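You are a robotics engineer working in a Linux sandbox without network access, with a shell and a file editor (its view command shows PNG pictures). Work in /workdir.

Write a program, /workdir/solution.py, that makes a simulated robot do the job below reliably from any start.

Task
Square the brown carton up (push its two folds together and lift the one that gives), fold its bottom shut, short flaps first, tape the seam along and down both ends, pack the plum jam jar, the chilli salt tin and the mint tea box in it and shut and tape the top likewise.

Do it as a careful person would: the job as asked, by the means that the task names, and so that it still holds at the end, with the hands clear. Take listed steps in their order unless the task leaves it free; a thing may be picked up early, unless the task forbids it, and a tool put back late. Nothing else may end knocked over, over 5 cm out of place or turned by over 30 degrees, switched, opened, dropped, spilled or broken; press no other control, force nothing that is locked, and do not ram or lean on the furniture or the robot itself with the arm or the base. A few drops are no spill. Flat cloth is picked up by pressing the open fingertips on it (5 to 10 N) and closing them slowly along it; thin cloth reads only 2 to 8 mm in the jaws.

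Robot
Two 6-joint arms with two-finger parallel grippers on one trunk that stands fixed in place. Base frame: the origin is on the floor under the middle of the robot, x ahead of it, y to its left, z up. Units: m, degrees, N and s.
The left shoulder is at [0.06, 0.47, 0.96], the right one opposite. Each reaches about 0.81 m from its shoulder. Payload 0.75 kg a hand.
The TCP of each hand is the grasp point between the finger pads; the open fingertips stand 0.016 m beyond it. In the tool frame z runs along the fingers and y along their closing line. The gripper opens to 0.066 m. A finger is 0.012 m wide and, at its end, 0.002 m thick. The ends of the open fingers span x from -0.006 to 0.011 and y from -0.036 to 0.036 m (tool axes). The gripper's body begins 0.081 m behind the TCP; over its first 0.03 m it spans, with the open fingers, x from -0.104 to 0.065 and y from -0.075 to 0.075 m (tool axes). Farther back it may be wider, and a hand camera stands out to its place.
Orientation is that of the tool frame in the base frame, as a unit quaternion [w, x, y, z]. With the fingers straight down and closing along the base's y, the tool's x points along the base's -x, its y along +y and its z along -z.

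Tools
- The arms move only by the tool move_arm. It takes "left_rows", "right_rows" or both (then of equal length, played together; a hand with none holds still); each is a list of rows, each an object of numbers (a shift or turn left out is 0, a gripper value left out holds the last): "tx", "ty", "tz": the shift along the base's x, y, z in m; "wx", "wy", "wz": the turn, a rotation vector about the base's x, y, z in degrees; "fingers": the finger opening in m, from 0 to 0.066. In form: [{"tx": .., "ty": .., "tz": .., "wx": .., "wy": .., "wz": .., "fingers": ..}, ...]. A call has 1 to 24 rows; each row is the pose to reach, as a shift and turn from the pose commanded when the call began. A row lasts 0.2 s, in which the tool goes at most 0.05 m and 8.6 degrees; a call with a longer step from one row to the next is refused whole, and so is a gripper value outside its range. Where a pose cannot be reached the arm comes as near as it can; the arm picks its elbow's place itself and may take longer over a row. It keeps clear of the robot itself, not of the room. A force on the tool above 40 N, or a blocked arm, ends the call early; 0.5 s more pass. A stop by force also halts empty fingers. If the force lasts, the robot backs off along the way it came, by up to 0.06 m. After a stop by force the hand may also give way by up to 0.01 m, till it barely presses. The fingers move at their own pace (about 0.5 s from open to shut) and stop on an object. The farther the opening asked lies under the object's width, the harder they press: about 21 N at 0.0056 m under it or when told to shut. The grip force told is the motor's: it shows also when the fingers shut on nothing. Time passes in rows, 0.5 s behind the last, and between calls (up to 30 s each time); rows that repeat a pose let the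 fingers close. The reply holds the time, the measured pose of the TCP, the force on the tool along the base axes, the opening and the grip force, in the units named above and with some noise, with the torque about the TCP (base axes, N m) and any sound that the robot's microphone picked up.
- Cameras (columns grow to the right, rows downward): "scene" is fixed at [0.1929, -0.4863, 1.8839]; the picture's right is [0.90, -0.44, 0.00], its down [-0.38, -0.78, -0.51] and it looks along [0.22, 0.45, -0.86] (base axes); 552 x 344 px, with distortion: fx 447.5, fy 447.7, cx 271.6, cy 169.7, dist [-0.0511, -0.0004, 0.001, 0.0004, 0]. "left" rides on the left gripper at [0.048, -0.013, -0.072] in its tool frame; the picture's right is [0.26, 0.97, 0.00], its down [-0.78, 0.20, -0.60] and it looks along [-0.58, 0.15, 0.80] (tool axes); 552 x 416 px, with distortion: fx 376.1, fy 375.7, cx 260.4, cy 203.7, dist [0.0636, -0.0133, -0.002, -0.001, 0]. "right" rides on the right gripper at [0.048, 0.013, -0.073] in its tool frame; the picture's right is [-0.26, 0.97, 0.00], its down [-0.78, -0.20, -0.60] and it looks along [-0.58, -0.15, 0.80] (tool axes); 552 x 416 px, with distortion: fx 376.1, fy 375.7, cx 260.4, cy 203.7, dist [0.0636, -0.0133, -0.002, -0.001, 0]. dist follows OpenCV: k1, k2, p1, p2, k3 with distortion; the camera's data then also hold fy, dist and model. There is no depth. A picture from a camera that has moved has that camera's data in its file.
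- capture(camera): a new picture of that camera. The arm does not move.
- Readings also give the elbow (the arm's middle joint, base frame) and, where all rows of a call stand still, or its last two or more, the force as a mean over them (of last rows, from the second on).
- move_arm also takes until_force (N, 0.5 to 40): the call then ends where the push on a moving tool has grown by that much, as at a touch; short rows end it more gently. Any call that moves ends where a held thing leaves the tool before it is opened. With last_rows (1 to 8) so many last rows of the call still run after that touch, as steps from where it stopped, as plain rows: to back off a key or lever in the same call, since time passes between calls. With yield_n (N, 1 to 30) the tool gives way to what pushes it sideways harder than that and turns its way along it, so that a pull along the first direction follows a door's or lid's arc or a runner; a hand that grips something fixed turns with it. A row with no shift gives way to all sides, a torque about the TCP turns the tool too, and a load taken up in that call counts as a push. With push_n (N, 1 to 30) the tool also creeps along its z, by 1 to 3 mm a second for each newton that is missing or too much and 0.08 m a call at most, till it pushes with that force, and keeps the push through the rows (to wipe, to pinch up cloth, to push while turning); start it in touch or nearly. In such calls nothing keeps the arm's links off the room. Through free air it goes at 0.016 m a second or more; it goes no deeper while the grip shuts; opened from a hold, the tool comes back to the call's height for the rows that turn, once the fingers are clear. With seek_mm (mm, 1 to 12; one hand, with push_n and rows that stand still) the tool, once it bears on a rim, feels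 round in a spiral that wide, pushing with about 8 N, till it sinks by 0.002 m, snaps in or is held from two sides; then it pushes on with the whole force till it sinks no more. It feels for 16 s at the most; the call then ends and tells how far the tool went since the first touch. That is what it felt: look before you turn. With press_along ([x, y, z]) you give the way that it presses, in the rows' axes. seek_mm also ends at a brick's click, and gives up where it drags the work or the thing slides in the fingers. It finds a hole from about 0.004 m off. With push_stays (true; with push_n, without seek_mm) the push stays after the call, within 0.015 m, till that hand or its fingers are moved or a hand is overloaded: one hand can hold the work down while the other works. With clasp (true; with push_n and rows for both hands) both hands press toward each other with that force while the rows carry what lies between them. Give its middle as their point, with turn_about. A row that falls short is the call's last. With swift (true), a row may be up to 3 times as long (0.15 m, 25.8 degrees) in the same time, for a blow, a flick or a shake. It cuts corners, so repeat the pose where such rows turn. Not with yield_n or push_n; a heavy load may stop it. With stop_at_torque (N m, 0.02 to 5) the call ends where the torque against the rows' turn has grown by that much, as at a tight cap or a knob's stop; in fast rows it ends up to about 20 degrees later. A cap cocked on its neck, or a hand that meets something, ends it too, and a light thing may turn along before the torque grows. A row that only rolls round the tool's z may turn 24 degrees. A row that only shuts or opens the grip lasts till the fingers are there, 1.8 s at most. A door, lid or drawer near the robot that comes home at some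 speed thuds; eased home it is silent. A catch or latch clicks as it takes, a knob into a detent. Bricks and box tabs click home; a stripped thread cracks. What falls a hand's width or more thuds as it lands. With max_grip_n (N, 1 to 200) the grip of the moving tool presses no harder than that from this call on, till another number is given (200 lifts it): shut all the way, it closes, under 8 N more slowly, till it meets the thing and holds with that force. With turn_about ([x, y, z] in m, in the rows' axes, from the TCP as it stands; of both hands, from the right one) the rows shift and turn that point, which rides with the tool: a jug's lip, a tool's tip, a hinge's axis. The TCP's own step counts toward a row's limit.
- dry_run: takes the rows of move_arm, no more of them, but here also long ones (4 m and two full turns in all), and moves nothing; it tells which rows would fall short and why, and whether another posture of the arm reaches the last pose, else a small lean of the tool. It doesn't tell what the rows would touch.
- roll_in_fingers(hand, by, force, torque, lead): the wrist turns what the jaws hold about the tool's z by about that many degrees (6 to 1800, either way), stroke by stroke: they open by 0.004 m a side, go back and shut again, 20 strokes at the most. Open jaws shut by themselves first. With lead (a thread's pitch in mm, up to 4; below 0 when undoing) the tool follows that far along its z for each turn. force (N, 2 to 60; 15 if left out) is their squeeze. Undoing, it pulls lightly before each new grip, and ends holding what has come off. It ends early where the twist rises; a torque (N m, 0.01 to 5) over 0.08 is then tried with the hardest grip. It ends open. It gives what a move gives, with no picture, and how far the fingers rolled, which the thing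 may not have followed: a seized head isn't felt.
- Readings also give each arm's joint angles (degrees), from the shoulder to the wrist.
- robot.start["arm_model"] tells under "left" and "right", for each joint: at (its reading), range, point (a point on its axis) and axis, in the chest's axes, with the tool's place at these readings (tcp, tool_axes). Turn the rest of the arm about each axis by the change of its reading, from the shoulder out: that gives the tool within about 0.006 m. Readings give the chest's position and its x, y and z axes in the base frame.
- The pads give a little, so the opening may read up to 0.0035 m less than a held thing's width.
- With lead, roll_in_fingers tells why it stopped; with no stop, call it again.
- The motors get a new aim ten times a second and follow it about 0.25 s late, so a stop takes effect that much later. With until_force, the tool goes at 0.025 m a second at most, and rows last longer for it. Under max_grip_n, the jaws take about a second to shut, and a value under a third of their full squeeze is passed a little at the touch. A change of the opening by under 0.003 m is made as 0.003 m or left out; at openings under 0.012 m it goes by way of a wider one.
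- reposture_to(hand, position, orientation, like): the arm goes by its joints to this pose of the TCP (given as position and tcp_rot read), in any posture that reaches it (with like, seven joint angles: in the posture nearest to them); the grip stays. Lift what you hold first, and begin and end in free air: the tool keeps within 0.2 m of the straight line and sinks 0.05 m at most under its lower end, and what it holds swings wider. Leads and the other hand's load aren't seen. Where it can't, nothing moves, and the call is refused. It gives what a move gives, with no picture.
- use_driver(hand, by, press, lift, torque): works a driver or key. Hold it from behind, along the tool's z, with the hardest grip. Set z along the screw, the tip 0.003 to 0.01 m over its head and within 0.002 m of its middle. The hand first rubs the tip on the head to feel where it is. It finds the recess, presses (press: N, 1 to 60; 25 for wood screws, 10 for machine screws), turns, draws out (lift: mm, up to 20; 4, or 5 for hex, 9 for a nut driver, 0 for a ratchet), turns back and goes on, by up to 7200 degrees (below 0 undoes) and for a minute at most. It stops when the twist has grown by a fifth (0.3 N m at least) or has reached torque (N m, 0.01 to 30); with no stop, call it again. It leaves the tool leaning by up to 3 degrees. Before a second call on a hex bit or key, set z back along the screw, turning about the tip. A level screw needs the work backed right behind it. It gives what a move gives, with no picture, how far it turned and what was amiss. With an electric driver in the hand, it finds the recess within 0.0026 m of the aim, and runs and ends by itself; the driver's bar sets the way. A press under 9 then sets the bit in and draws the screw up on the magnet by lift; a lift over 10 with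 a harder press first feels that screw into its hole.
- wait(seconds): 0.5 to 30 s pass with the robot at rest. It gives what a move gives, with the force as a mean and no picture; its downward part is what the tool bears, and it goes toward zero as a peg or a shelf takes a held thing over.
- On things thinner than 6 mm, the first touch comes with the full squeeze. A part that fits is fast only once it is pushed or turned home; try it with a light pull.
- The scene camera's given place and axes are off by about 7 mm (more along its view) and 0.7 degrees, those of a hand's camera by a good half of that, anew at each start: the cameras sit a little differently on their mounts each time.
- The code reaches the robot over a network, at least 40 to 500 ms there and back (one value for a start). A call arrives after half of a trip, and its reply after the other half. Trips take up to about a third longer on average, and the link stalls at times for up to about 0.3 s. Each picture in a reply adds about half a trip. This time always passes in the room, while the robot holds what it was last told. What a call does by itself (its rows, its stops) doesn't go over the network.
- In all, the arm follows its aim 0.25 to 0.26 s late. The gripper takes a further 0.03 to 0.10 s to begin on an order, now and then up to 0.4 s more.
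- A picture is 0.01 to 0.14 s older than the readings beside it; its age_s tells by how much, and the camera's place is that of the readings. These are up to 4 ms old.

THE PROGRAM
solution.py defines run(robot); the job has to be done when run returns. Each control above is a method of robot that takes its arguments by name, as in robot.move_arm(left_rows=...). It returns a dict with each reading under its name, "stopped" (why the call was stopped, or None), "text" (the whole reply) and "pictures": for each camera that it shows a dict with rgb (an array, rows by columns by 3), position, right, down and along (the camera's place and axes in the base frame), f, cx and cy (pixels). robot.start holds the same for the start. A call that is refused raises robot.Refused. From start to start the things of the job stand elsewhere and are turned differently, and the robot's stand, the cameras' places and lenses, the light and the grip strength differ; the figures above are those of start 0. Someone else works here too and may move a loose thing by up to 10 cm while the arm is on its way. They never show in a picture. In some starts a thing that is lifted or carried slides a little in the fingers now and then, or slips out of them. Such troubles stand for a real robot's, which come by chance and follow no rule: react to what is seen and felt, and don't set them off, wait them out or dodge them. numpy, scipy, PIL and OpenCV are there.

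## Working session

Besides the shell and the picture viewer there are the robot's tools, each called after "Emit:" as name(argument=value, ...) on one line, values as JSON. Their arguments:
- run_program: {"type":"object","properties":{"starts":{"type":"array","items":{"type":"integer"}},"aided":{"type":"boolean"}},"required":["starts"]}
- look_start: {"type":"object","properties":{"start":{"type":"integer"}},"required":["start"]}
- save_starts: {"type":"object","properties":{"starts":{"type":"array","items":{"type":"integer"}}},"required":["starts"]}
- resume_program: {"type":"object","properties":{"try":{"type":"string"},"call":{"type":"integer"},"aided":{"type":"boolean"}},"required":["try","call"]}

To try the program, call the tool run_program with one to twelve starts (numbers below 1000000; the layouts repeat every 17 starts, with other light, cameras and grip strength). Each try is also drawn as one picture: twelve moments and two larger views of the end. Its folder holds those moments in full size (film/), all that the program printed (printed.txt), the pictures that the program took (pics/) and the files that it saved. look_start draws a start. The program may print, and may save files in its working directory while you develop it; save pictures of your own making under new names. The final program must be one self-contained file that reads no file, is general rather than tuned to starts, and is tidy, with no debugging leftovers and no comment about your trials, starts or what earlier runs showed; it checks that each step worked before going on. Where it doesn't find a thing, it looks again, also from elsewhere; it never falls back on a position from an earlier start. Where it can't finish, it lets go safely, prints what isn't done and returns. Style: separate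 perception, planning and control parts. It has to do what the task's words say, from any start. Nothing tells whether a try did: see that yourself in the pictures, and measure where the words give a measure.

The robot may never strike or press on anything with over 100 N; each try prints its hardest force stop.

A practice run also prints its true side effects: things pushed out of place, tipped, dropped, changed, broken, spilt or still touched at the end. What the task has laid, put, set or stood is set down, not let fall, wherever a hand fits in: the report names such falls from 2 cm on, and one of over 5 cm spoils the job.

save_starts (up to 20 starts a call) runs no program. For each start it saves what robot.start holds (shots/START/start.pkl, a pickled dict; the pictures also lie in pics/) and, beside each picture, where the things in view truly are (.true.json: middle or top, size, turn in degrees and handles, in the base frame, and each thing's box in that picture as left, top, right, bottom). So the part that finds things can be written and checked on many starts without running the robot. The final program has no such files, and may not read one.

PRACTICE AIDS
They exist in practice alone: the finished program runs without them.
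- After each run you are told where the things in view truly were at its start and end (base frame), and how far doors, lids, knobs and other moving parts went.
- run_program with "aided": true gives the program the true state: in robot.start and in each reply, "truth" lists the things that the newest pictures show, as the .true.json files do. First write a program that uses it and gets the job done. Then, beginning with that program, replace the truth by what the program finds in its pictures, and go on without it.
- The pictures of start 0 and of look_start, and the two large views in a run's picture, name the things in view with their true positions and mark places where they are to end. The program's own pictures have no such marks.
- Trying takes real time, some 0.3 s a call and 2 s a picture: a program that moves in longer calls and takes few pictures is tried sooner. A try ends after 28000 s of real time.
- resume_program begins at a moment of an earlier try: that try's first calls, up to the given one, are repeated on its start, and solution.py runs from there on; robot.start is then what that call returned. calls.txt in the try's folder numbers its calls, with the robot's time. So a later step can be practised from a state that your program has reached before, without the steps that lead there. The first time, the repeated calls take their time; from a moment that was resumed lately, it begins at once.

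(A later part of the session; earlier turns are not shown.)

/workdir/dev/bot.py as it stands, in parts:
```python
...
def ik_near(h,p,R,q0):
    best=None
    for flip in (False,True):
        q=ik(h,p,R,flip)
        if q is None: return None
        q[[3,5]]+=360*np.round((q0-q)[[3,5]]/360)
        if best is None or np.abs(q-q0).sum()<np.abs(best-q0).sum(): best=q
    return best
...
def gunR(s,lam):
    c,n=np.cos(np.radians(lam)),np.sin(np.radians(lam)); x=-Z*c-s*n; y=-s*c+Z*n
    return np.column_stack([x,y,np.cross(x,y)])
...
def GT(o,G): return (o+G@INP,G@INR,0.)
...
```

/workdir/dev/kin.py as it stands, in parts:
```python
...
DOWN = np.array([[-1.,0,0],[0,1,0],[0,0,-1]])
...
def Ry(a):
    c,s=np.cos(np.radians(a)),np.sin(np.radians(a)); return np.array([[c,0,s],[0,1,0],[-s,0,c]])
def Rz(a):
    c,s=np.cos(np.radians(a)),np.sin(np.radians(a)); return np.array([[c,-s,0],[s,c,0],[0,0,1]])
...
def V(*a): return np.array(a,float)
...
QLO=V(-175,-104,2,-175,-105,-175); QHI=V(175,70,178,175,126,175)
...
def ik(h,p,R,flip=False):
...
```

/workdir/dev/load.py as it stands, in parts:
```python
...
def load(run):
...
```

```bash
cd /workdir; ls; ls dev; ls runs | tail -8; wc -l dev/*.py; cat dev/kin.py; cat dev/bot.py
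```

```text
dev
pics
runs
shots
solution.py
start0
tmp
ba.py
base0.py
bot.py
cal1.py
cal2.py
fit3.py
fitk.py
gunreach.py
kin.py
load.py
mk.sh
mock.py
mont.py
vis.py
030_start9
031_start9
032_start9
033_start9
034_start9
035_start9
036_start9
037_start9
   26 dev/ba.py
   32 dev/base0.py
  236 dev/bot.py
   60 dev/cal1.py
   25 dev/cal2.py
   16 dev/fit3.py
   20 dev/fitk.py
   23 dev/gunreach.py
   47 dev/kin.py
   53 dev/load.py
   43 dev/mock.py
   17 dev/mont.py
   25 dev/vis.py
  623 total
import numpy as np
from scipy.spatial.transform import Rotation as Rot
DOWN = np.array([[-1.,0,0],[0,1,0],[0,0,-1]])
def quat2R(q): return Rot.from_quat([q[1],q[2],q[3],q[0]]).as_matrix()
def rv(v): return Rot.from_rotvec(np.radians(v)).as_matrix()
def logR(R): return np.degrees(Rot.from_matrix(R).as_rotvec())
def Rx(a):
    c,s=np.cos(np.radians(a)),np.sin(np.radians(a)); return np.array([[1,0,0],[0,c,-s],[0,s,c]])
def Ry(a):
    c,s=np.cos(np.radians(a)),np.sin(np.radians(a)); return np.array([[c,0,s],[0,1,0],[-s,0,c]])
def Rz(a):
    c,s=np.cos(np.radians(a)),np.sin(np.radians(a)); return np.array([[c,-s,0],[s,c,0],[0,0,1]])
def unit(v): v=np.asarray(v,float); return v/np.linalg.norm(v)
def V(*a): return np.array(a,float)
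def frame(z,x=None,y=None):
    z=unit(z)
    if x is not None:
        x=unit(np.asarray(x,float)-np.dot(x,z)*z); y=np.cross(z,x)
    else:
        y=unit(np.asarray(y,float)-np.dot(y,z)*z); x=np.cross(y,z)
    return np.column_stack([x,y,z])
SIDE={'left':1,'right':-1}
QLO=V(-175,-104,2,-175,-105,-175); QHI=V(175,70,178,175,126,175)
def fk(h,q,links=False):
    s=SIDE[h]; p=V(0.06,0.47*s,0.96); pts=[p]; ax=[V(0,0,-s)]
    R=Rz(-s*q[0]); ax.append(R[:,1]); pts.append(p)
    R=R@Ry(q[1]); p=p+R@V(0.06,0,0.3); pts.append(p); ax.append(R[:,1])
    R=R@Ry(q[2]); p=p+R@V(0,0,0.3); pts.append(p); ax.append(-s*R[:,2])
    R=R@Rz(-s*q[3]); pts.append(p); ax.append(R[:,1])
    R=R@Ry(q[4]); pts.append(p); ax.append(-s*R[:,2])
    R=R@Rz(-s*q[5]); p=p+R@V(0,0,0.1997)
    return (p,R,np.array(pts),np.array(ax)) if links else (p,R)
def ik(h,p,R,flip=False):
    s=SIDE[h]; w=np.asarray(p)-0.1997*R[:,2]-V(0.06,0.47*s,0.96)
    a=np.degrees(np.arctan2(w[1],w[0])); r=np.hypot(w[0],w[1]); d=np.linalg.norm(w); L1=np.hypot(.06,.3); L2=.3
    c=(d*d-L1*L1-L2*L2)/(2*L1*L2)
    if abs(c)>1: return None
    e=np.degrees(np.arccos(c)); off=np.degrees(np.arctan2(.06,.3))
    q2=np.degrees(np.arctan2(r,w[2])-np.arctan2(L2*np.sin(np.radians(e)),L1+L2*c))-off; q3=e+off
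    M=(Rz(a)@Ry(q2+q3)).T@R
    b=np.degrees(np.arccos(np.clip(M[2,2],-1,1))); al=np.degrees(np.arctan2(M[1,2],M[0,2])); ga=np.degrees(np.arctan2(M[2,1],-M[2,0]))
    if flip: b=-b; al=(al+360)%360-180; ga=(ga+360)%360-180
    return V(-s*a,q2,q3,-s*al,b,-s*ga)
def q6(r,h): q=r[h+'_joint angles']; return V(*q[:2],*q[3:])
def jac(h,q):
    p,R,pts,ax=fk(h,q,True)
    return np.vstack([np.cross(ax,p-pts).T,ax.T])
import os, sys, time, pickle
np.set_printoptions(precision=4,suppress=True,linewidth=200)
FRIC=V(.2,.7,.4,.2,.14,.33); KP=V(100,265,227,25,50,12)
def sag(h,q):
    p,R,pts,ax=fk(h,q,True); R2=Rz(-SIDE[h]*q[0])@Ry(q[1]); fore=unit(pts[3]-pts[2])
    lever=np.array([0*p,1.13*R2[:,2]+.12*R2[:,0]+.52*fore+.2*R[:,2],.53*fore+.1*R[:,2],.64*R[:,2]-.06*R[:,0],.33*R[:,2]-.04*R[:,0],0*p])
    return (ax*np.cross(lever,V(0,0,1))).sum(1)
def ik_near(h,p,R,q0):
    best=None
    for flip in (False,True):
        q=ik(h,p,R,flip)
        if q is None: return None
        q[[3,5]]+=360*np.round((q0-q)[[3,5]]/360)
        if best is None or np.abs(q-q0).sum()<np.abs(best-q0).sum(): best=q
    return best
def tip(p,R): return np.asarray(p)-0.016*R[:,2]
class Unreach(Exception): pass
class Bot:
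    def __init__(s, robot, dq=None, state=None):
        s.r=robot; s.last=robot.start; s.log=[]; s.truth={}
        s.dq=dq or {h:np.zeros(6) for h in SIDE}; s.cmd={}; s.q={}; s.dir={}; s.bias={}; s.load={h:(0,V(0,0,0)) for h in SIDE}
        for h in SIDE:
            q=q6(s.last,h); s.cmd[h]=fk(h,q+sag(h,q)); s.q[h]=q+s.dq[h]; s.dir[h]=np.zeros(6); s.bias[h]=np.zeros(6)
        if state:
            L=pickle.load(open(f'/workdir/runs/{state}/log.pkl','rb'))
            k=min(range(len(L)),key=lambda i:abs(L[i].get('t',-9)-s.last['t'])); s.__dict__.update(L[k]['state'])
            for r in L[:k+1]:
                for t in r.get('truth') or []: s.truth[t['name']]=t
        s.keep(robot.start)
    def keep(s,r):
        for t in r.get('truth') or []: s.truth[t['name']]=t
        s.log.append({k:v for k,v in r.items() if k!='pictures'}|{'cmd':dict(s.cmd),'state':{k:dict(getattr(s,k)) for k in ('cmd','q','dir','bias','dq','load')},'pics':{c:{a:b for a,b in p.items() if a!='rgb'} for c,p in r.get('pictures',{}).items()}})
    def save(s): pickle.dump(s.log,open('log.pkl','wb'))
    def qt(s,h): return q6(s.last,h)+s.dq[h]
    def pose(s,h):
        q=q6(s.last,h); p,R=fk(h,q+s.dq[h]); p0,R0=fk(h,q)
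        return p-p0+s.last[h+'_position'],R
    def tipp(s,h): p,R=s.pose(h); return p+.016*R[:,2]
    def goal(s,h): return fk(h,s.q[h])
    def force(s,h): return np.array(s.last[h+'_contact_force'])
    def cap(s,c='scene'):
        r=s.r.capture(camera=c); s.keep(r); return r['pictures'][c]
    def aim(s,h,q,d,F=None):
        w,c=s.load[h]; p,R=fk(h,q); f=V(0,0,w); W=np.r_[f,np.cross(R@c,f)]
        if F is not None: W[:3]+=F
        return fk(h,q-s.dq[h]+sag(h,q)+FRIC*d+s.bias[h]+np.degrees(jac(h,q).T@W/KP))
    def path(s, paths, speed=0.035, turn=7, F={}, **kw):
        """paths: hand -> list of (p,R,fingers), all of one length; F: force to exert at the end"""
        cur={h:s.goal(h) for h in paths}; rows={h:[] for h in paths}; Q=dict(s.q); D=dict(s.dir)
        for k in range(len(next(iter(paths.values())))):
            n=1; S={}
            for h in paths:
                p,R,f=paths[h][k]; p0,R0=cur[h]
                p=p0 if p is None else np.asarray(p,float); R=R0 if R is None else R
                w=logR(R@R0.T); S[h]=(p0,R0,p-p0,w,f); cur[h]=(p,R)
                n=max(n,int(np.ceil(np.linalg.norm(p-p0)/speed)),int(np.ceil(np.linalg.norm(w)/turn)))
            for h,(p0,R0,d,w,f) in S.items():
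                for i in range(1,n+1):
                    q=ik_near(h,p0+d*i/n,rv(w*i/n)@R0,Q[h])
                    if q is None or (q-s.dq[h]<QLO).any() or (q-s.dq[h]>QHI).any(): raise Unreach(f'{h} {p0+d*i/n} {q}')
                    D[h]=np.clip(D[h]+(q-Q[h])/.15,-1,1); Q[h]=q
                    rows[h].append((*s.aim(h,q,D[h],F.get(h)),f,q,D[h]))
        if type(s.r).__name__=='Mock': check(s,rows)
        return s.play(rows,**kw)
    def play(s,rows,**kw):
        out={h:[] for h in rows}; prev={h:s.cmd[h] for h in rows}
        for k in range(len(next(iter(rows.values())))):
            n=max(int(np.ceil(max(np.linalg.norm(rows[h][k][0]-prev[h][0])/.048,np.linalg.norm(logR(rows[h][k][1]@prev[h][1].T))/8.3,.1))) for h in rows)
            for h in rows:
                p,R,*rest=rows[h][k]; p0,R0=prev[h]; w=logR(R@R0.T)
                out[h]+=[(p0+(p-p0)*i/n,rv(w*i/n)@R0,*rest) for i in range(1,n+1)]; prev[h]=(p,R)
        rows=out; N=len(next(iter(rows.values()))); i=0
        while i<N:
            j=min(N,i+24)
            for h in rows:
                while any(np.linalg.norm(logR(r[1]@s.cmd[h][1].T))>170 for r in rows[h][i:j]): j-=1
            a={}
            for h in rows:
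                p0,R0=s.cmd[h]; a[h+'_rows']=[]
                for p,R,f,*_ in rows[h][i:j]:
                    row=dict(zip(['tx','ty','tz','wx','wy','wz'],map(float,np.r_[p-p0,logR(R@R0.T)])))
                    if f is not None: row['fingers']=float(f)
                    a[h+'_rows'].append(row)
            s.last=s.r.move_arm(**a,**kw)
            for h in rows: r=rows[h][j-1]; s.cmd[h]=r[:2]; s.q[h]=r[3]; s.dir[h]=r[4]
            odd=[l[:170] for l in s.last['text'].split('\n') if not l.startswith(('left_','right_','chest','t:','left joints','right joints','stops so'))]
            if odd: print('   !',s.last['t'],odd)
            if 'out of reach' in s.last['text']: s.keep(s.last); raise Unreach('arm')
            if s.last['stopped']:
                for h in rows: s.cmd[h]=(V(*s.last[h+'_position']),quat2R(s.last[h+'_tcp_rot'])); s.q[h]=s.qt(h)
            s.keep(s.last)
            if s.last['stopped']: break
            i=j
        return s.last
    def settle(s,*hands,tol=.0015,n=3):
        for _ in range(n):
            rows={}
            for h in hands:
                if np.linalg.norm(s.pose(h)[0]-s.goal(h)[0])<tol: continue
                e=s.q[h]-s.qt(h); big=np.abs(e)>.06; back=big&(e*s.dir[h]<0)
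                s.dir[h]=np.where(big,np.sign(e),s.dir[h]); s.bias[h]=s.bias[h]+np.where(big,e,0)*.8
                rows[h]=[(*s.aim(h,s.q[h],s.dir[h]),None,s.q[h],s.dir[h])]
            if not rows: break
            s.play(rows)
    def go(s,h,p=None,R=None,f=None,**kw): return s.path({h:[(p,R,f)]},**kw)
    def by(s,h,d,f=None,**kw): return s.go(h,s.goal(h)[0]+d,None,f,**kw)
    def go2(s,l,r,**kw): return s.path({'left':[l],'right':[r]},**kw)
    def wait(s,t): s.last=s.r.wait(seconds=t); s.keep(s.last); return s.last
    def place(s,h,p,R,flip=False,q=None):
        q=ik(h,p,R,flip) if q is None else q
        s.bias[h]=np.zeros(6); d=np.sign(q-s.q[h]); p,R=s.aim(h,q,d); x,y,z,w=Rot.from_matrix(R).as_quat()
        s.last=s.r.reposture_to(hand=h,position=[float(a) for a in p],orientation=[float(w),float(x),float(y),float(z)],like=[float(a) for a in np.insert(q,2,0)])
        s.cmd[h]=(p,R); s.q[h]=q; s.dir[h]=d; s.keep(s.last); return s.last
    def show(s,tag,*hands,c=None):
        o=f"{tag} t={s.last['t']:.0f}"
        for h in hands:
            o+=f" | {h[0]} tip{np.round(s.tipp(h),3)} e{np.round((s.pose(h)[0]-s.goal(h)[0])*1e3).astype(int)} F{np.round(s.force(h)).astype(int)}"
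        print(o,'' if c is None else s.carton(c))
    def carton(s,flaps=False):
        T={t['name']:t for t in s.log[-1].get('truth') or []}
        c=T.get('brown carton',{})
        w=[t['now'] if 'back' not in n else round(180-t['now'],1) for n,t in T.items() if n.endswith('wall')]
        o=f"C{c.get('centre')} yaw {c.get('yaw')} tilt {c.get('tilt')} wall {w[:1]}"
        if flaps: o+=' '+' '.join(''.join(w[0] for w in n.split()[2:4])+':%.0f'%t['now'] for n,t in sorted(T.items()) if 'flap' in n)
        return o
DQ9={'left':V(0.43,0.39,-0.44,-2.41,0.92,-4.7),'right':V(0.69,-0.02,-0.01,-2.63,1.1,0.12)}
def guarded(f):
    def run(robot):
        S={}
        try: f(robot,S)
        except Exception:
            import traceback; T=traceback.format_exc().split('\n'); print([l.strip()[-30:] for l in T if 'File' in l],T[-2])
        if 'b' in S: S['b'].save()
    return run
Z=V(0,0,1); L,R='left','right'
def gunR(s,lam):
    c,n=np.cos(np.radians(lam)),np.sin(np.radians(lam)); x=-Z*c-s*n; y=-s*c+Z*n
    return np.column_stack([x,y,np.cross(x,y)])
def view(h,target,direction,dist,up=Z):
    """tool pose whose camera looks at target along direction, between the open fingers"""
    a=unit(V(-.62,.13*SIDE[h],.78)); c=V(.048,-.013*SIDE[h],-.072)
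    R=frame(direction,x=up)@frame(a,x=V(1,0,0)).T
    return np.asarray(target)-dist*unit(direction)-R@c,R
def news(b):
    print('   ',[ (n,{k:v for k,v in t.items() if k not in('name','box')}) for n,t in {t['name']:t for t in b.log[-1].get('truth') or []}.items() if 'tape' in n])
INP=V(-.1937,.035,-.001); INR=Ry(-40)@DOWN
def GT(o,G): return (o+G@INP,G@INR,0.)
def gunpath(b,pts,s,n=1,**kw):
    return b.path({L:[GT(o,gunR(s,l)) for o,l in pts]},**kw)
def claspR(h,phi,beta=52):
    s=SIDE[h]; u=Ry(phi)@Z; b=np.radians(beta); return frame(-(np.sin(b)*u+np.cos(b)*V(0,s,0)),x=u)
def clasp(c,phi,gap,A=np.eye(3),sh=0,f=.066):
    """both tools on the short walls of a carton whose middle is c"""
    o={}
    for h in SIDE:
        Rr=A@claspR(h,phi); o[h]=(tip(c+A@V(0,SIDE[h]*(.109+gap),0),Rr),Rr,f)
    return o
def run2(b,seq,**kw): return b.path({h:[o[h] for o in seq] for h in SIDE},**kw)
def pinch(c,T,phi,f,A=np.eye(3),back=0):
    """both tools on the near short flaps of a tube with middle c, turned by T about y"""
    o={}
    for h in SIDE:
        Rr=A@Ry(T+phi)@DOWN; o[h]=(c+A@Ry(T)@V(-.1095,SIDE[h]*.105,0)-back*Rr[:,2],Rr,f)
    return o
def boxpts(x0,x1,y0,y1,z0,z1,d=9):
    g=np.stack(np.meshgrid(*[np.linspace(a,b,max(2,int(abs(b-a)/d)+2)) for a,b in((x0,x1),(y0,y1),(z0,z1))],indexing='ij'),-1).reshape(-1,3)
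    return g[(np.isin(g[:,0],(x0,x1)).astype(int)+np.isin(g[:,1],(y0,y1))+np.isin(g[:,2],(z0,z1)))>=2]
FING=np.array([[x,y,z] for z in np.arange(16,-79,-6.) for x in np.linspace(np.interp(-z,[-16,50],[-3,-28]),np.interp(-z,[-16,35,45],[6,18,28]),4) for y in (np.interp(-z,[-16,50],[0,5]),np.interp(-z,[-16,28,45],[2,22,26]))])
PARTS={'rail':boxpts(-20,20,-78,78,-100,-78),'cam':boxpts(45,66,-21,21,-94,-72),'bump':boxpts(-120,-65,-25,25,-143,-98),'mount':boxpts(-65,45,-20,20,-110,-90),'wrist':boxpts(-30,30,-32,32,-215,-100)}
def handpts(h,p,R,f,q=None):
    o={k:v+(V(0,-13*SIDE[h],0) if k=='cam' else 0) for k,v in PARTS.items()}
    F=FING+V(0,f*500,0); F=np.r_[F,F*V(1,-1,1)]; o['finger']=F[F[:,2]<-6]; o['tip']=F[F[:,2]>=-6]
    o={k:p+v@R.T/1e3 for k,v in o.items()}
    if q is not None:
        pts=fk(h,q,True)[2]; a=frame(pts[3]-pts[2],x=V(0,0,1.)+V(1e-3,0,0)); o['fore']=pts[2]+boxpts(-30,30,-30,30,0,300,25)@a.T/1e3
    return o
def boxdist(P,B):
    c,A,hs=B[:3]; d=np.abs((P-c)@A)-hs
    return np.linalg.norm(np.maximum(d,0),axis=1)+np.minimum(d.max(1),0)
def panels(c,T,th=90,fl={}):
    """boxes of a carton: middle c, axes T (tube axis, left, front to back)"""
    o=[]; s=Rx(-th+180)@V(0,1,0)*V(1,1,1); s=V(0,-np.cos(np.radians(th)),np.sin(np.radians(th))); X=V(1,0,0); Y=V(0,1,0); ns=np.cross(s,X)*-1
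    ns=V(0,s[2],-s[1])
    for n,m,t,out,w,hh in(('f',-.075*s,Y,-Z,.105,.0485),('b',.075*s,Y,Z,.105,.0485),('l',.105*Y,s,ns,.075,.0445),('r',-.105*Y,s,-ns,.075,.0445)):
        o.append((c+T@m,T@np.column_stack([X,t,out]),V(hh,w,.002),n))
        for e,sg in(('b',-1),('t',1)):
            a=np.radians(fl.get(n+e,0)); d=sg*X*np.cos(a)-out*np.sin(a)
            o.append((c+T@(m+sg*hh*X+.0375*d),T@np.column_stack([d,t,np.cross(d,t)]),V(.0375,w-.003,.002),n+e))
    return o
I3=np.eye(3)
ROOM=[(V(.6,0,.69),I3,V(.6,1,.05),'table'),(V(0,0,.733),I3,V(.18,.6,.1),'platform')]
def things(b):
    o=[]
    for n,t in b.truth.items():
        if n.endswith(('jar','tin','box')): o.append((V(*t['centre']),Rz(t['yaw']),V(.027,.027,.033),n[-3:]))
        if n.endswith('gun'):
            G=Rz(t['yaw']); g=V(*t['centre'])+G@V(.1415,-.0505,0)
            o+=[(g+G@V(-.1075,.0605,0),G,V(.052,.052,.03),'roll'),(g+G@V(-.23,.0335,0),G,V(.065,.012,.018),'handle'),(g+G@V(-.03,.01,0),G,V(.045,.025,.03),'nose')]
    return o
def check(s,rows):
    worst={}
    for k in range(len(next(iter(rows.values())))):
        H={}
        for h in SIDE:
            q=rows[h][k][3] if h in rows else s.q[h]
            if h in rows and rows[h][k][2] is not None: s.f[h]=rows[h][k][2]
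            H[h]=handpts(h,*fk(h,q),s.f[h],q)
            if s.load[h][0]>3.5 and h=='left': p,Rr=fk(h,q); G=Rr@INR.T; H[h]['gun']=gunpts(p-G@INP,G)
        for h in rows:
            for n,P in H[h].items():
                if n=='tip' and not s.tips: continue
                for B in ROOM+s.obst:
                    d=boxdist(P,B).min()
                    if d<worst.get((h[0],n,B[3]),.004): worst[h[0],n,B[3]]=d
        a,c=(np.concatenate(list(H[h].values())) for h in SIDE); d=cKDTree(a).query(c,distance_upper_bound=.03)[0].min()
        if d<worst.get(('l','r','hands'),.015): worst['l','r','hands']=d
    if worst: print('MOCK: t=%.0f line %d close'%(s.last['t'],[f.lineno for f in traceback.extract_stack() if f.name=='run' and 'solution' in f.filename][-1]),' '.join('%s-%s-%s:%.0f'%(*k,v*1e3) for k,v in worst.items()))
from scipy.spatial import cKDTree
import traceback
Bot.obst=[]; Bot.tips=False; Bot.f={'left':0,'right':0}
def cpose(b):
    T={n[13:]:t for n,t in {t['name']:t for t in b.log[-1]['truth']}.items() if n.startswith('brown carton ')}
    return {k:t.get('centre') for k,t in T.items()}
def fpt(hinge,out,a,r,off=.004):
    a=np.radians(a); return hinge+r*(Z*np.cos(a)-out*np.sin(a))+off*(out*np.cos(a)+Z*np.sin(a))
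def flaps(b,e='bottom'):
    T={t['name']:t for t in b.log[-1].get('truth') or []}
    return ' '.join(n.split()[2][0]+':%.0f'%t['now'] for n,t in sorted(T.items()) if e+' flap' in n)
def pickgun(b):
    g=b.truth['red tape gun']; A=Rz(g['yaw']); hp=V(*g['handles'][0]); Rr=A@Ry(-36)@DOWN; p=hp+A@V(.04,0,0); p[2]=.7665
    b.go(L,p-.06*Rr[:,2]+.1*Z,Rr,.045); b.go(L,p-.06*Rr[:,2],Rr,.045); b.settle(L)
    b.go(L,p,Rr,.045,speed=.012); b.settle(L); b.go(L,None,None,0.); b.wait(.5)
    b.load[L]=(4,V(-.05,0,.03)); b.by(L,V(0,0,.04),speed=.008); b.by(L,V(0,0,.2))
def gunpts(o,G):
    P=np.r_[boxpts(-295,-170,22,45,-17,17),[[-107.5+52*np.cos(a),60.5+52*np.sin(a),z] for a in np.arange(0,6.3,.2) for z in(-25,0,25)],[[x,y,-28] for x,y in np.r_[np.linspace((-185,20),(0,-10),15),np.linspace((-185,75),(-60,75),10),np.linspace((-60,75),(0,10),8)]]]
    return o+P@G.T/1e3
```

```bash
cd /workdir; cat dev/mk.sh; cat dev/mock.py; n=$(cat dev/kin.py dev/bot.py | wc -l); tail -n +$((n+1)) solution.py
```

```text
#!/bin/bash
cd /workdir; cat dev/kin.py dev/bot.py - > solution.py
"""python3 dev/mock.py [start] [run call]: runs solution.py against a kinematic stand-in, to find poses out of reach"""
import sys,pickle,runpy,os,copy,json,glob
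import numpy as np
os.makedirs('/workdir/tmp/mock',exist_ok=True); os.chdir('/workdir/tmp/mock')
exec(open('/workdir/dev/kin.py').read())
M=runpy.run_path('/workdir/solution.py')
class Mock:
    class Refused(Exception): pass
    def __init__(s):
        n=sys.argv[1] if len(sys.argv)>1 else '9'
        s.start=pickle.load(open(f'/workdir/shots/{n}/start.pkl','rb')); s.pics=s.start['pictures']
        T=json.load(open(f'/workdir/shots/{n}/pics/000_scene.true.json')); s.start['truth']=T if isinstance(T,list) else T['things']
        if len(sys.argv)>2:
            L=[r for r in pickle.load(open(glob.glob(f'/workdir/runs/{sys.argv[2]}*/log.pkl')[0],'rb')) if 't' in r]
            s.start=min(L,key=lambda r:abs(r['t']-float(sys.argv[3]))) if len(sys.argv)>3 else L[-1]
        s.r=dict(s.start); s.q={h:q6(s.r,h) for h in SIDE}; s.cmd={h:fk(h,s.q[h]+M['sag'](h,s.q[h])) for h in SIDE}
    def rep(s,dt):
        s.r=dict(s.r,t=s.r['t']+dt,stopped=None,text='t:')
        for h in SIDE:
            q=s.q[h]-M['sag'](h,s.q[h]); p,R=fk(h,q); x,y,z,w=Rot.from_matrix(R).as_quat()
            s.r[h+'_position']=list(p); s.r[h+'_tcp_rot']=[w,x,y,z]; s.r[h+'_joint angles']=list(np.insert(q,2,0))
        return s.r
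    def move_arm(s,**k):
        for h in SIDE:
            p0,R0=s.cmd[h]
            for r in k.get(h+'_rows') or []:
                s.cmd[h]=(p0+V(r['tx'],r['ty'],r['tz']),rv([r['wx'],r['wy'],r['wz']])@R0); q=M['ik_near'](h,*s.cmd[h],s.q[h])
                if q is None: print('MOCK: command out of reach',h,s.cmd[h][0]); continue
                if np.abs(q-s.q[h]).max()>25: print('MOCK: jump',h,s.q[h].round(),q.round())
                s.q[h]=q; p,R=s.cmd[h]
                B=p+np.array([[x,y,z] for x in(-.02,.02) for y in(-.078,.078) for z in(-.078,-.1)]+[[.066,0,-.082],[.055,0,-.072],[-.107,0,-.098],[-.12,0,-.122],[0,0,-.2]])@R.T
                if (B[:,2]<.745).any(): print('MOCK: body on table',h,p.round(3))
                if ((B[:,0]<.185)&(B[:,2]<.84)).any(): print('MOCK: body on platform',h,p.round(3))
        return s.rep(.2*len(k.get('left_rows') or k.get('right_rows'))+.5)
    def reposture_to(s,hand,position,orientation,like=None):
        s.cmd[hand]=(V(*position),quat2R(orientation)); s.q[hand]=M['ik_near'](hand,*s.cmd[hand],np.delete(like,2))
        if (s.q[hand]<QLO).any() or (s.q[hand]>QHI).any(): print('MOCK: limit',hand,s.q[hand].round())
        return s.rep(2)
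    def wait(s,seconds): return s.rep(seconds)
    def capture(s,camera): return {'pictures':{camera:s.pics[camera]},'truth':s.r.get('truth')}
import builtins; P=builtins.print
builtins.print=lambda *a,**k:P(*a,**k) if 'MOCK' in str(a[:1]) or 'Error' in str(a) or 'Unreach' in str(a) or os.environ.get('V') else None
m=Mock(); M['run'](m); P('mock done, t=%.0f'%m.r['t'])
@guarded
def run(robot,S):
    b=S['b']=Bot(robot,DQ9,'037_start9'); b.f={L:0,R:0}
    c=V(.357,.027,.9145); A=Rz(-47.3); W=lambda *a:c+A@V(*a); s=A[:,1]
    b.obst=panels(c-.0505*Z,A@Ry(90),fl=dict(lb=90,rb=90,fb=53,bb=50))+things(b)
    RH=A@Ry(62)@DOWN; bar=lambda n,l,z,f=.04:(W(n,l,z)-RH@V(-.003,0,.016),RH,f)
    b.go2((b.goal(L)[0]+A@V(-.06,0,.05),None,0),(b.goal(R)[0]+A@V(.05,0,.05),None,0))
    b.go(L,V(.30,.33,1.0),DOWN); b.obst=b.obst[:12]; pickgun(b)
    b.go(R,*bar(-.025,.03,.07)); b.settle(R); b.obst=panels(c-.0505*Z,A@Ry(90),fl=dict(lb=90,rb=90,fb=90,bb=90))
    b.go(R,*bar(-.02,.03,0),speed=.01,F={R:-9*Z}); b.cap(); b.show('hold',R); print(flaps(b),'|',flaps(b,'top'),b.carton())
    def G(pts,**k): gunpath(b,[(W(0,l,z),lam) for l,z,lam in pts],s,**k)
    gunpath(b,[(W(-.22,.0,.10),30),(W(-.16,-.16,.05),5)],s); G([(-.15,.02,0),(-.135,-.045,0)]); b.settle(L)
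    def tell(t): b.cap(); b.show(t,L); print('    ',flaps(b),b.carton()); news(b)
    G([(-.1205,-.045,0)],speed=.005,F={L:5*s}); tell('wall')
    G([(-.1205,0,0)],speed=.008,F={L:5*s}); tell('edge')
    G([(-.1085-.012*np.cos(a),.012*np.sin(a),0) for a in (.5,1,1.57)]+[(-.06,.012,0)],speed=.008,F={L:-9*Z}); tell('top')
    b.by(R,A@V(0,0,.02)); b.by(R,A@V(.12,0,.02))
    G([(.03,.012,25),(.1,.012,45)],speed=.012,F={L:-9*Z}); tell('far'); b.cap(R)
```

View /workdir/start0/pics/000_scene.png

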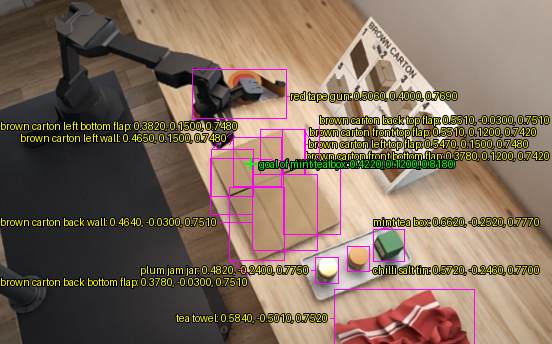

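```bash
cd /workdir; ls runs/037_start9 runs/037_start9/pics runs/037_start9/film; ls tmp pics; cat dev/gunreach.py; python3 -c "
import json
T=json.load(open('shots/9/pics/000_scene.true.json'))
T=T if isinstance(T,list) else T['things']
for t in T: print({k:v for k,v in t.items() if k!='box'})
"
```

```text
runs/037_start9:
calls.txt
film
film.png
log.pkl
pics
printed.txt
solution.py

runs/037_start9/film:
00_72s.png
01_72s.png
02_84s.png
03_92s.png
04_104s.png
05_104s.png
06_120s.png
07_120s.png
08_133s.png
09_142s.png
10_145s.png
11_145s.png

runs/037_start9/pics:
048_scene.json
048_scene.png
070_scene.json
070_scene.png
078_scene.json
078_scene.png
080_scene.json
080_scene.png
089_scene.json
089_scene.png
091_scene.json
091_scene.png
pics:

tmp:
a.png
b.png
cal1.pkl
cal1b.pkl
m.png
mock
exec(open('/workdir/dev/kin.py').read())
np.set_printoptions(precision=0,suppress=True,linewidth=200)
Z=V(0,0,1)
def gunR(s,lam):
    c,n=np.cos(np.radians(lam)),np.sin(np.radians(lam)); x=-Z*c-s*n; y=-s*c+Z*n
    return np.column_stack([x,y,np.cross(x,y)])
def tool(roller,G,rel=40):
    return roller+G@V(-.19,.0335,0),G@Ry(-rel)@DOWN
for top in (.84,.915):
  for C in ((.36,.03),(.42,.03),(.42,-.05),(.42,.1)):
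    for psi in range(-180,180,30):
        s=V(np.cos(np.radians(psi)),np.sin(np.radians(psi)),0); c=V(*C,top)
        W=[(-.13,-.05,-10),(-.117,.012,0),(0,.012,0),(.105,.012,45),(.117,-.05,45),(.13,-.05,0)]
        for flip in (False,True):
            Q=[ik('left',*tool(c+s*a+Z*z,gunR(s,l)),flip) for a,z,l in W]
            if any(q is None for q in Q): continue
            Q=np.array(Q)
            if (Q<QLO+3).any() or (Q>QHI-3).any() or np.abs(np.diff(Q,axis=0)).max()>100: continue
            print(top,C,psi,flip,Q.min(0),Q.max(0))
for psi in (-90,0,45,90):
    s=V(np.cos(np.radians(psi)),np.sin(np.radians(psi)),0); c=V(.4,.03,.84)
    print(psi,gunR(s,0).round(2).tolist(),tool(c,gunR(s,0))[1][:,2].round(2).tolist())
    for a,z,l in W: print('  ',ik('left',*tool(c+s*a+Z*z,gunR(s,l)),False),ik('left',*tool(c+s*a+Z*z,gunR(s,l)),True))
{'name': 'brown carton', 'centre': [0.415, 0.07, 0.742], 'size': [0.21, 0.096, 0.004], 'yaw': -90.0, 'tilt': 0, 'foot_top_z': [0.74, 0.743]}
{'name': 'plum jam jar', 'centre': [0.583, -0.303, 0.775], 'size': [0.052, 0.052, 0.062], 'yaw': 97.0, 'tilt': 0, 'foot_top_z': [0.744, 0.806]}
{'name': 'brown carton inside', 'top': [0.372, 0.07, 0.818], 'size': [0.198, 0.138], 'yaw': -90.0}
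{'name': 'chilli salt tin', 'centre': [0.494, -0.313, 0.77], 'size': [0.051, 0.051, 0.052], 'yaw': 97.0, 'tilt': 0, 'foot_top_z': [0.744, 0.796]}
{'name': 'mint tea box', 'centre': [0.404, -0.324, 0.777], 'size': [0.052, 0.052, 0.066], 'yaw': 97.0, 'tilt': 0, 'foot_top_z': [0.744, 0.81]}
{'name': 'brown carton left bottom flap', 'centre': [0.332, 0.1, 0.748], 'handles': [[0.302, 0.076, 0.749]], 'moves': 'turns', 'axis': [0.0, -1.0, 0.03], 'pivot': [0.37, 0.1, 0.748], 'now': 0.0, 'shut_open': [90.0, 0.0]}
{'name': 'brown carton front bottom flap', 'centre': [0.328, 0.07, 0.742], 'handles': [[0.298, 0.104, 0.742]], 'moves': 'turns', 'axis': [0.0, 1.0, 0.0], 'pivot': [0.366, 0.07, 0.742], 'now': 0.0, 'shut_open': [90.0, 0.0]}
{'name': 'brown carton left wall', 'centre': [0.415, 0.1, 0.748], 'moves': 'turns', 'axis': [-1.0, 0.0, 0.0], 'pivot': [0.415, 0.025, 0.749], 'now': 2.0, 'shut_open': [90.0, 0.0]}
{'name': 'pantry tray', 'centre': [0.494, -0.313, 0.746], 'size': [0.12, 0.28, 0.012], 'yaw': 97.0, 'tilt': 0, 'foot_top_z': [0.74, 0.752]}
{'name': 'brown carton right wall', 'centre': [0.414, -0.11, 0.744], 'moves': 'turns', 'axis': [-1.0, 0.0, 0.0], 'pivot': [0.414, -0.035, 0.743], 'now': 2.0, 'shut_open': [90.0, 0.0]}
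{'name': 'brown carton left top flap', 'centre': [0.497, 0.1, 0.748], 'handles': [[0.527, 0.1, 0.748]], 'moves': 'turns', 'axis': [0.0, 1.0, -0.03], 'pivot': [0.459, 0.1, 0.748], 'now': 0.0, 'shut_open': [90.0, 0.0]}
{'name': 'brown carton front top flap', 'centre': [0.501, 0.07, 0.742], 'handles': [[0.531, 0.07, 0.742]], 'moves': 'turns', 'axis': [0.0, -1.0, 0.0], 'pivot': [0.463, 0.07, 0.742], 'now': 0.0, 'shut_open': [90.0, 0.0]}
{'name': 'brown carton back wall', 'centre': [0.414, -0.08, 0.751], 'moves': 'turns', 'axis': [-1.0, 0.0, 0.0], 'pivot': [0.414, -0.185, 0.749], 'now': 178.0, 'shut_open': [90.0, 0.0]}
{'name': 'brown carton back bottom flap', 'centre': [0.328, -0.08, 0.751], 'handles': [[0.298, -0.114, 0.751]], 'moves': 'turns', 'axis': [0.0, -1.0, 0.0], 'pivot': [0.366, -0.08, 0.751], 'now': 0.0, 'shut_open': [90.0, 0.0]}
{'name': 'brown carton back top flap', 'centre': [0.501, -0.08, 0.751], 'handles': [[0.531, -0.08, 0.751]], 'moves': 'turns', 'axis': [0.0, 1.0, 0.0], 'pivot': [0.463, -0.08, 0.751], 'now': 0.0, 'shut_open': [90.0, 0.0]}
{'name': 'red tape gun', 'centre': [0.456, 0.35, 0.769], 'size': [0.307, 0.125, 0.058], 'yaw': 0.0, 'tilt': 0, 'foot_top_z': [0.74, 0.798], 'handles': [[0.362, 0.333, 0.769]]}
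```

View /workdir/runs/037_start9/film/11_145s.png

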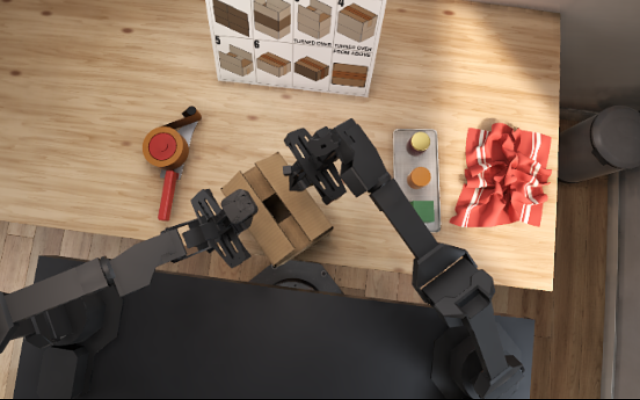

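```bash
cd /workdir; cat > tmp/q.py <<'EOF'
exec(open('/workdir/dev/kin.py').read()); exec(open('/workdir/dev/bot.py').read())
np.set_printoptions(precision=0,suppress=True)
for top in (.9145,.84):
  c=V(.357,.027,top); A=Rz(-47.3); W=lambda *a:c+A@V(*a); s=A[:,1]
  for l,z,lam in [(-.135,-.045,0),(-.12,0,0),(-.06,.012,0),(.03,.012,25),(.1,.012,45),(.12,-.045,45),(.12,-.045,70)]:
    p,Rr,_=GT(W(0,l,z),gunR(s,lam)); print(l,z,lam,(p*1e3),ik(L,p,Rr),ik(L,p,Rr,True))
print(ik(L,V(.40,.333,.97),Ry(-36)@DOWN))
EOF
python3 tmp/q.py
```

```text
-0.135 -0.045 0 [ 233.  -89. 1063.] [  81.   19.   77.  -37.   45. -129.] [ 81.  19.  77. 143. -45.  51.]
-0.12 0 0 [ 244.  -79. 1108.] [  80.   17.   72.  -32.   51. -136.] [ 80.  17.  72. 148. -51.  44.]
-0.06 0.012 0 [ 288.  -38. 1120.] [  73.   11.   78.  -27.   47. -144.] [ 73.  11.  78. 153. -47.  36.]
0.03 0.012 25 [ 417.   81. 1117.] [ 39.   4.  91.  35.  40. 166.] [  39.    4.   91. -145.  -40.  -14.]
0.1 0.012 45 [ 514.  170. 1088.] [ 17.  16.  84.  65.  60. 146.] [  17.   16.   84. -115.  -60.  -34.]
0.12 -0.045 45 [ 528.  184. 1031.] [ 15.  21.  88.  69.  58. 136.] [  15.   21.   88. -111.  -58.  -44.]
0.12 -0.045 70 [571. 223. 969.] [  6.  39.  80.  84.  75. 138.] [  6.  39.  80. -96. -75. -42.]
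-0.135 -0.045 0 [233. -89. 989.] [  81.   22.   87.  -47.   36. -116.] [ 81.  22.  87. 133. -36.  64.]
-0.12 0 0 [ 244.  -79. 1034.] [  80.   18.   84.  -40.   40. -125.] [ 80.  18.  84. 140. -40.  55.]
-0.06 0.012 0 [ 288.  -38. 1046.] [  73.   12.   91.  -35.   35. -134.] [ 73.  12.  91. 145. -35.  46.]
0.03 0.012 25 [ 417.   81. 1042.] [ 39.   6. 102.  49.  30. 150.] [  39.    6.  102. -131.  -30.  -30.]
0.1 0.012 45 [ 514.  170. 1014.] [ 17.  20.  93.  72.  55. 132.] [  17.   20.   93. -108.  -55.  -48.]
0.12 -0.045 45 [528. 184. 957.] [ 15.  27.  94.  77.  55. 122.] [  15.   27.   94. -103.  -55.  -58.]
0.12 -0.045 70 [571. 223. 894.] [  6.  47.  80.  86.  74. 129.] [  6.  47.  80. -94. -74. -51.]
[ 32. -13. 129. -32.  36.  53.]
```

```bash
cd /workdir; python3 dev/gunreach.py | head -50
```

```text
-90 [[-0.0, -0.0, 1.0], [0.0, 1.0, 0.0], [-1.0, 0.0, 0.0]] [-0.77, -0.0, -0.64]
   [ 24.  42.  57.  30. 123.  26.] [  24.   42.   57. -150. -123. -154.]
   None None
   None None
   None None
   None None
   None None
0 [[-0.0, -1.0, 0.0], [-0.0, 0.0, 1.0], [-1.0, 0.0, -0.0]] [0.0, -0.77, -0.64]
   [ 67.  -0. 123.  57.  14. 101.] [  67.   -0.  123. -123.  -14.  -79.]
   [ 57.  -0. 108.  45.  37. 118.] [  57.   -0.  108. -135.  -37.  -62.]
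   [ 43.  13.  90.  48.  49. 110.] [  43.   13.   90. -132.  -49.  -70.]
   None None
   None None
   [ 33.  37.  64.  49.  58. 104.] [  33.   37.   64. -131.  -58.  -76.]
45 [[-0.0, -0.71, -0.71], [-0.0, -0.71, 0.71], [-1.0, 0.0, 0.0]] [0.54, -0.54, -0.64]
   [  81.   31.   76.  -51.   44. -120.] [ 81.  31.  76. 129. -44.  60.]
   [  74.   20.   79.  -35.   40. -132.] [ 74.  20.  79. 145. -40.  48.]
   [  60.   12.   92.  -23.   29. -150.] [ 60.  12.  92. 157. -29.  30.]
   [ 14.  25.  85.  71.  56. 135.] [  14.   25.   85. -109.  -56.  -45.]
   [ 13.  31.  88.  76.  55. 125.] [  13.   31.   88. -104.  -55.  -55.]
   [ 41.  14. 102.  11.  15. 167.] [  41.   14.  102. -169.  -15.  -13.]
90 [[-0.0, -0.0, -1.0], [-0.0, -1.0, 0.0], [-1.0, 0.0, 0.0]] [0.77, -0.0, -0.64]
   None None
   None None
   [  68.   32.   61.  -49.   72. -102.] [ 68.  32.  61. 131. -72.  78.]
   [  36.  -15.  138. -145.    7.   20.] [  36.  -15.  138.   35.   -7. -160.]
   [  33.   -6.  145. -174.   22.   48.] [  33.   -6.  145.    6.  -22. -132.]
   [ 61.  12. 104. -58.  52. -86.] [ 61.  12. 104. 122. -52.  94.]
```

```bash
cd /workdir; cat > tmp/q.py <<'EOF'
exec(open('/workdir/dev/kin.py').read()); exec(open('/workdir/dev/bot.py').read())
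np.set_printoptions(precision=0,suppress=True)
def ok(C,top,psi,far):
    s=Rz(psi)[:,0]; c=V(*C,top); Wp=np.array([(-.14,-.05,0),(-.12,-.05,0),(-.12,.012,0),(-.04,.012,0),(.105,.012,far),(.12,-.05,far)])
    P=np.concatenate([np.linspace(a,b,6) for a,b in zip(Wp,Wp[1:])]); best=None
    for flip in (0,1):
        q=None; m=999; w=0
        for l,z,lam in P:
            p,Rr,_=GT(c+s*l+Z*z,gunR(s,lam)); n=ik(L,p,Rr,flip) if q is None else ik_near(L,p,Rr,q)
            if n is None: m=-999; break
            if q is not None: w=max(w,np.abs(n-q).max())
            q=n; m=min(m,(q-QLO).min(),(QHI-q).min())
        if best is None or m>best[0]: best=(m,w,flip)
    return best
for far in (45,65):
 for top in (.9145,.84):
  print('far',far,'top',top)
  for C in ((.32,-.05),(.32,.03),(.32,.1),(.36,-.05),(.36,.03),(.36,.1),(.42,.03),(.42,.1),(.36,.16)):
    print(C,[ (psi,int(b[0]),int(b[1]),b[2]) for psi in range(-20,100,5) for b in [ok(C,top,psi,far)] if b[0]>6])
EOF
python3 tmp/q.py
```

```text
far 45 top 0.9145
(0.32, -0.05) []
(0.32, 0.03) []
(0.32, 0.1) []
(0.36, -0.05) []
(0.36, 0.03) []
(0.36, 0.1) []
(0.42, 0.03) []
(0.42, 0.1) []
(0.36, 0.16) [(15, 13, 40, 0)]
far 45 top 0.84
(0.32, -0.05) []
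(0.32, 0.03) [(75, 17, 48, 0)]
(0.32, 0.1) [(10, 14, 24, 0), (85, 17, 46, 0), (95, 11, 22, 0)]
(0.36, -0.05) []
(0.36, 0.03) []
(0.36, 0.1) [(15, 9, 29, 0), (85, 24, 55, 0), (90, 20, 22, 0)]
(0.42, 0.03) []
(0.42, 0.1) [(90, 11, 26, 0)]
(0.36, 0.16) [(15, 14, 26, 0), (95, 14, 60, 0)]
far 65 top 0.9145
(0.32, -0.05) []
(0.32, 0.03) []
(0.32, 0.1) []
(0.36, -0.05) []
(0.36, 0.03) []
(0.36, 0.1) []
(0.42, 0.03) []
(0.42, 0.1) []
(0.36, 0.16) []
far 65 top 0.84
(0.32, -0.05) []
(0.32, 0.03) [(65, 29, 73, 0), (70, 24, 71, 0), (75, 17, 28, 0)]
(0.32, 0.1) [(70, 36, 71, 0), (75, 29, 68, 0), (80, 22, 45, 0), (85, 14, 35, 0), (90, 7, 52, 0)]
(0.36, -0.05) []
(0.36, 0.03) [(70, 22, 73, 0)]
(0.36, 0.1) [(75, 35, 67, 0), (80, 29, 75, 0), (85, 22, 30, 0), (90, 15, 36, 0)]
(0.42, 0.03) []
(0.42, 0.1) [(80, 27, 70, 0), (85, 21, 89, 0), (90, 11, 28, 0)]
(0.36, 0.16) [(80, 32, 72, 0), (85, 26, 74, 0), (90, 19, 53, 0), (95, 12, 38, 0)]
```

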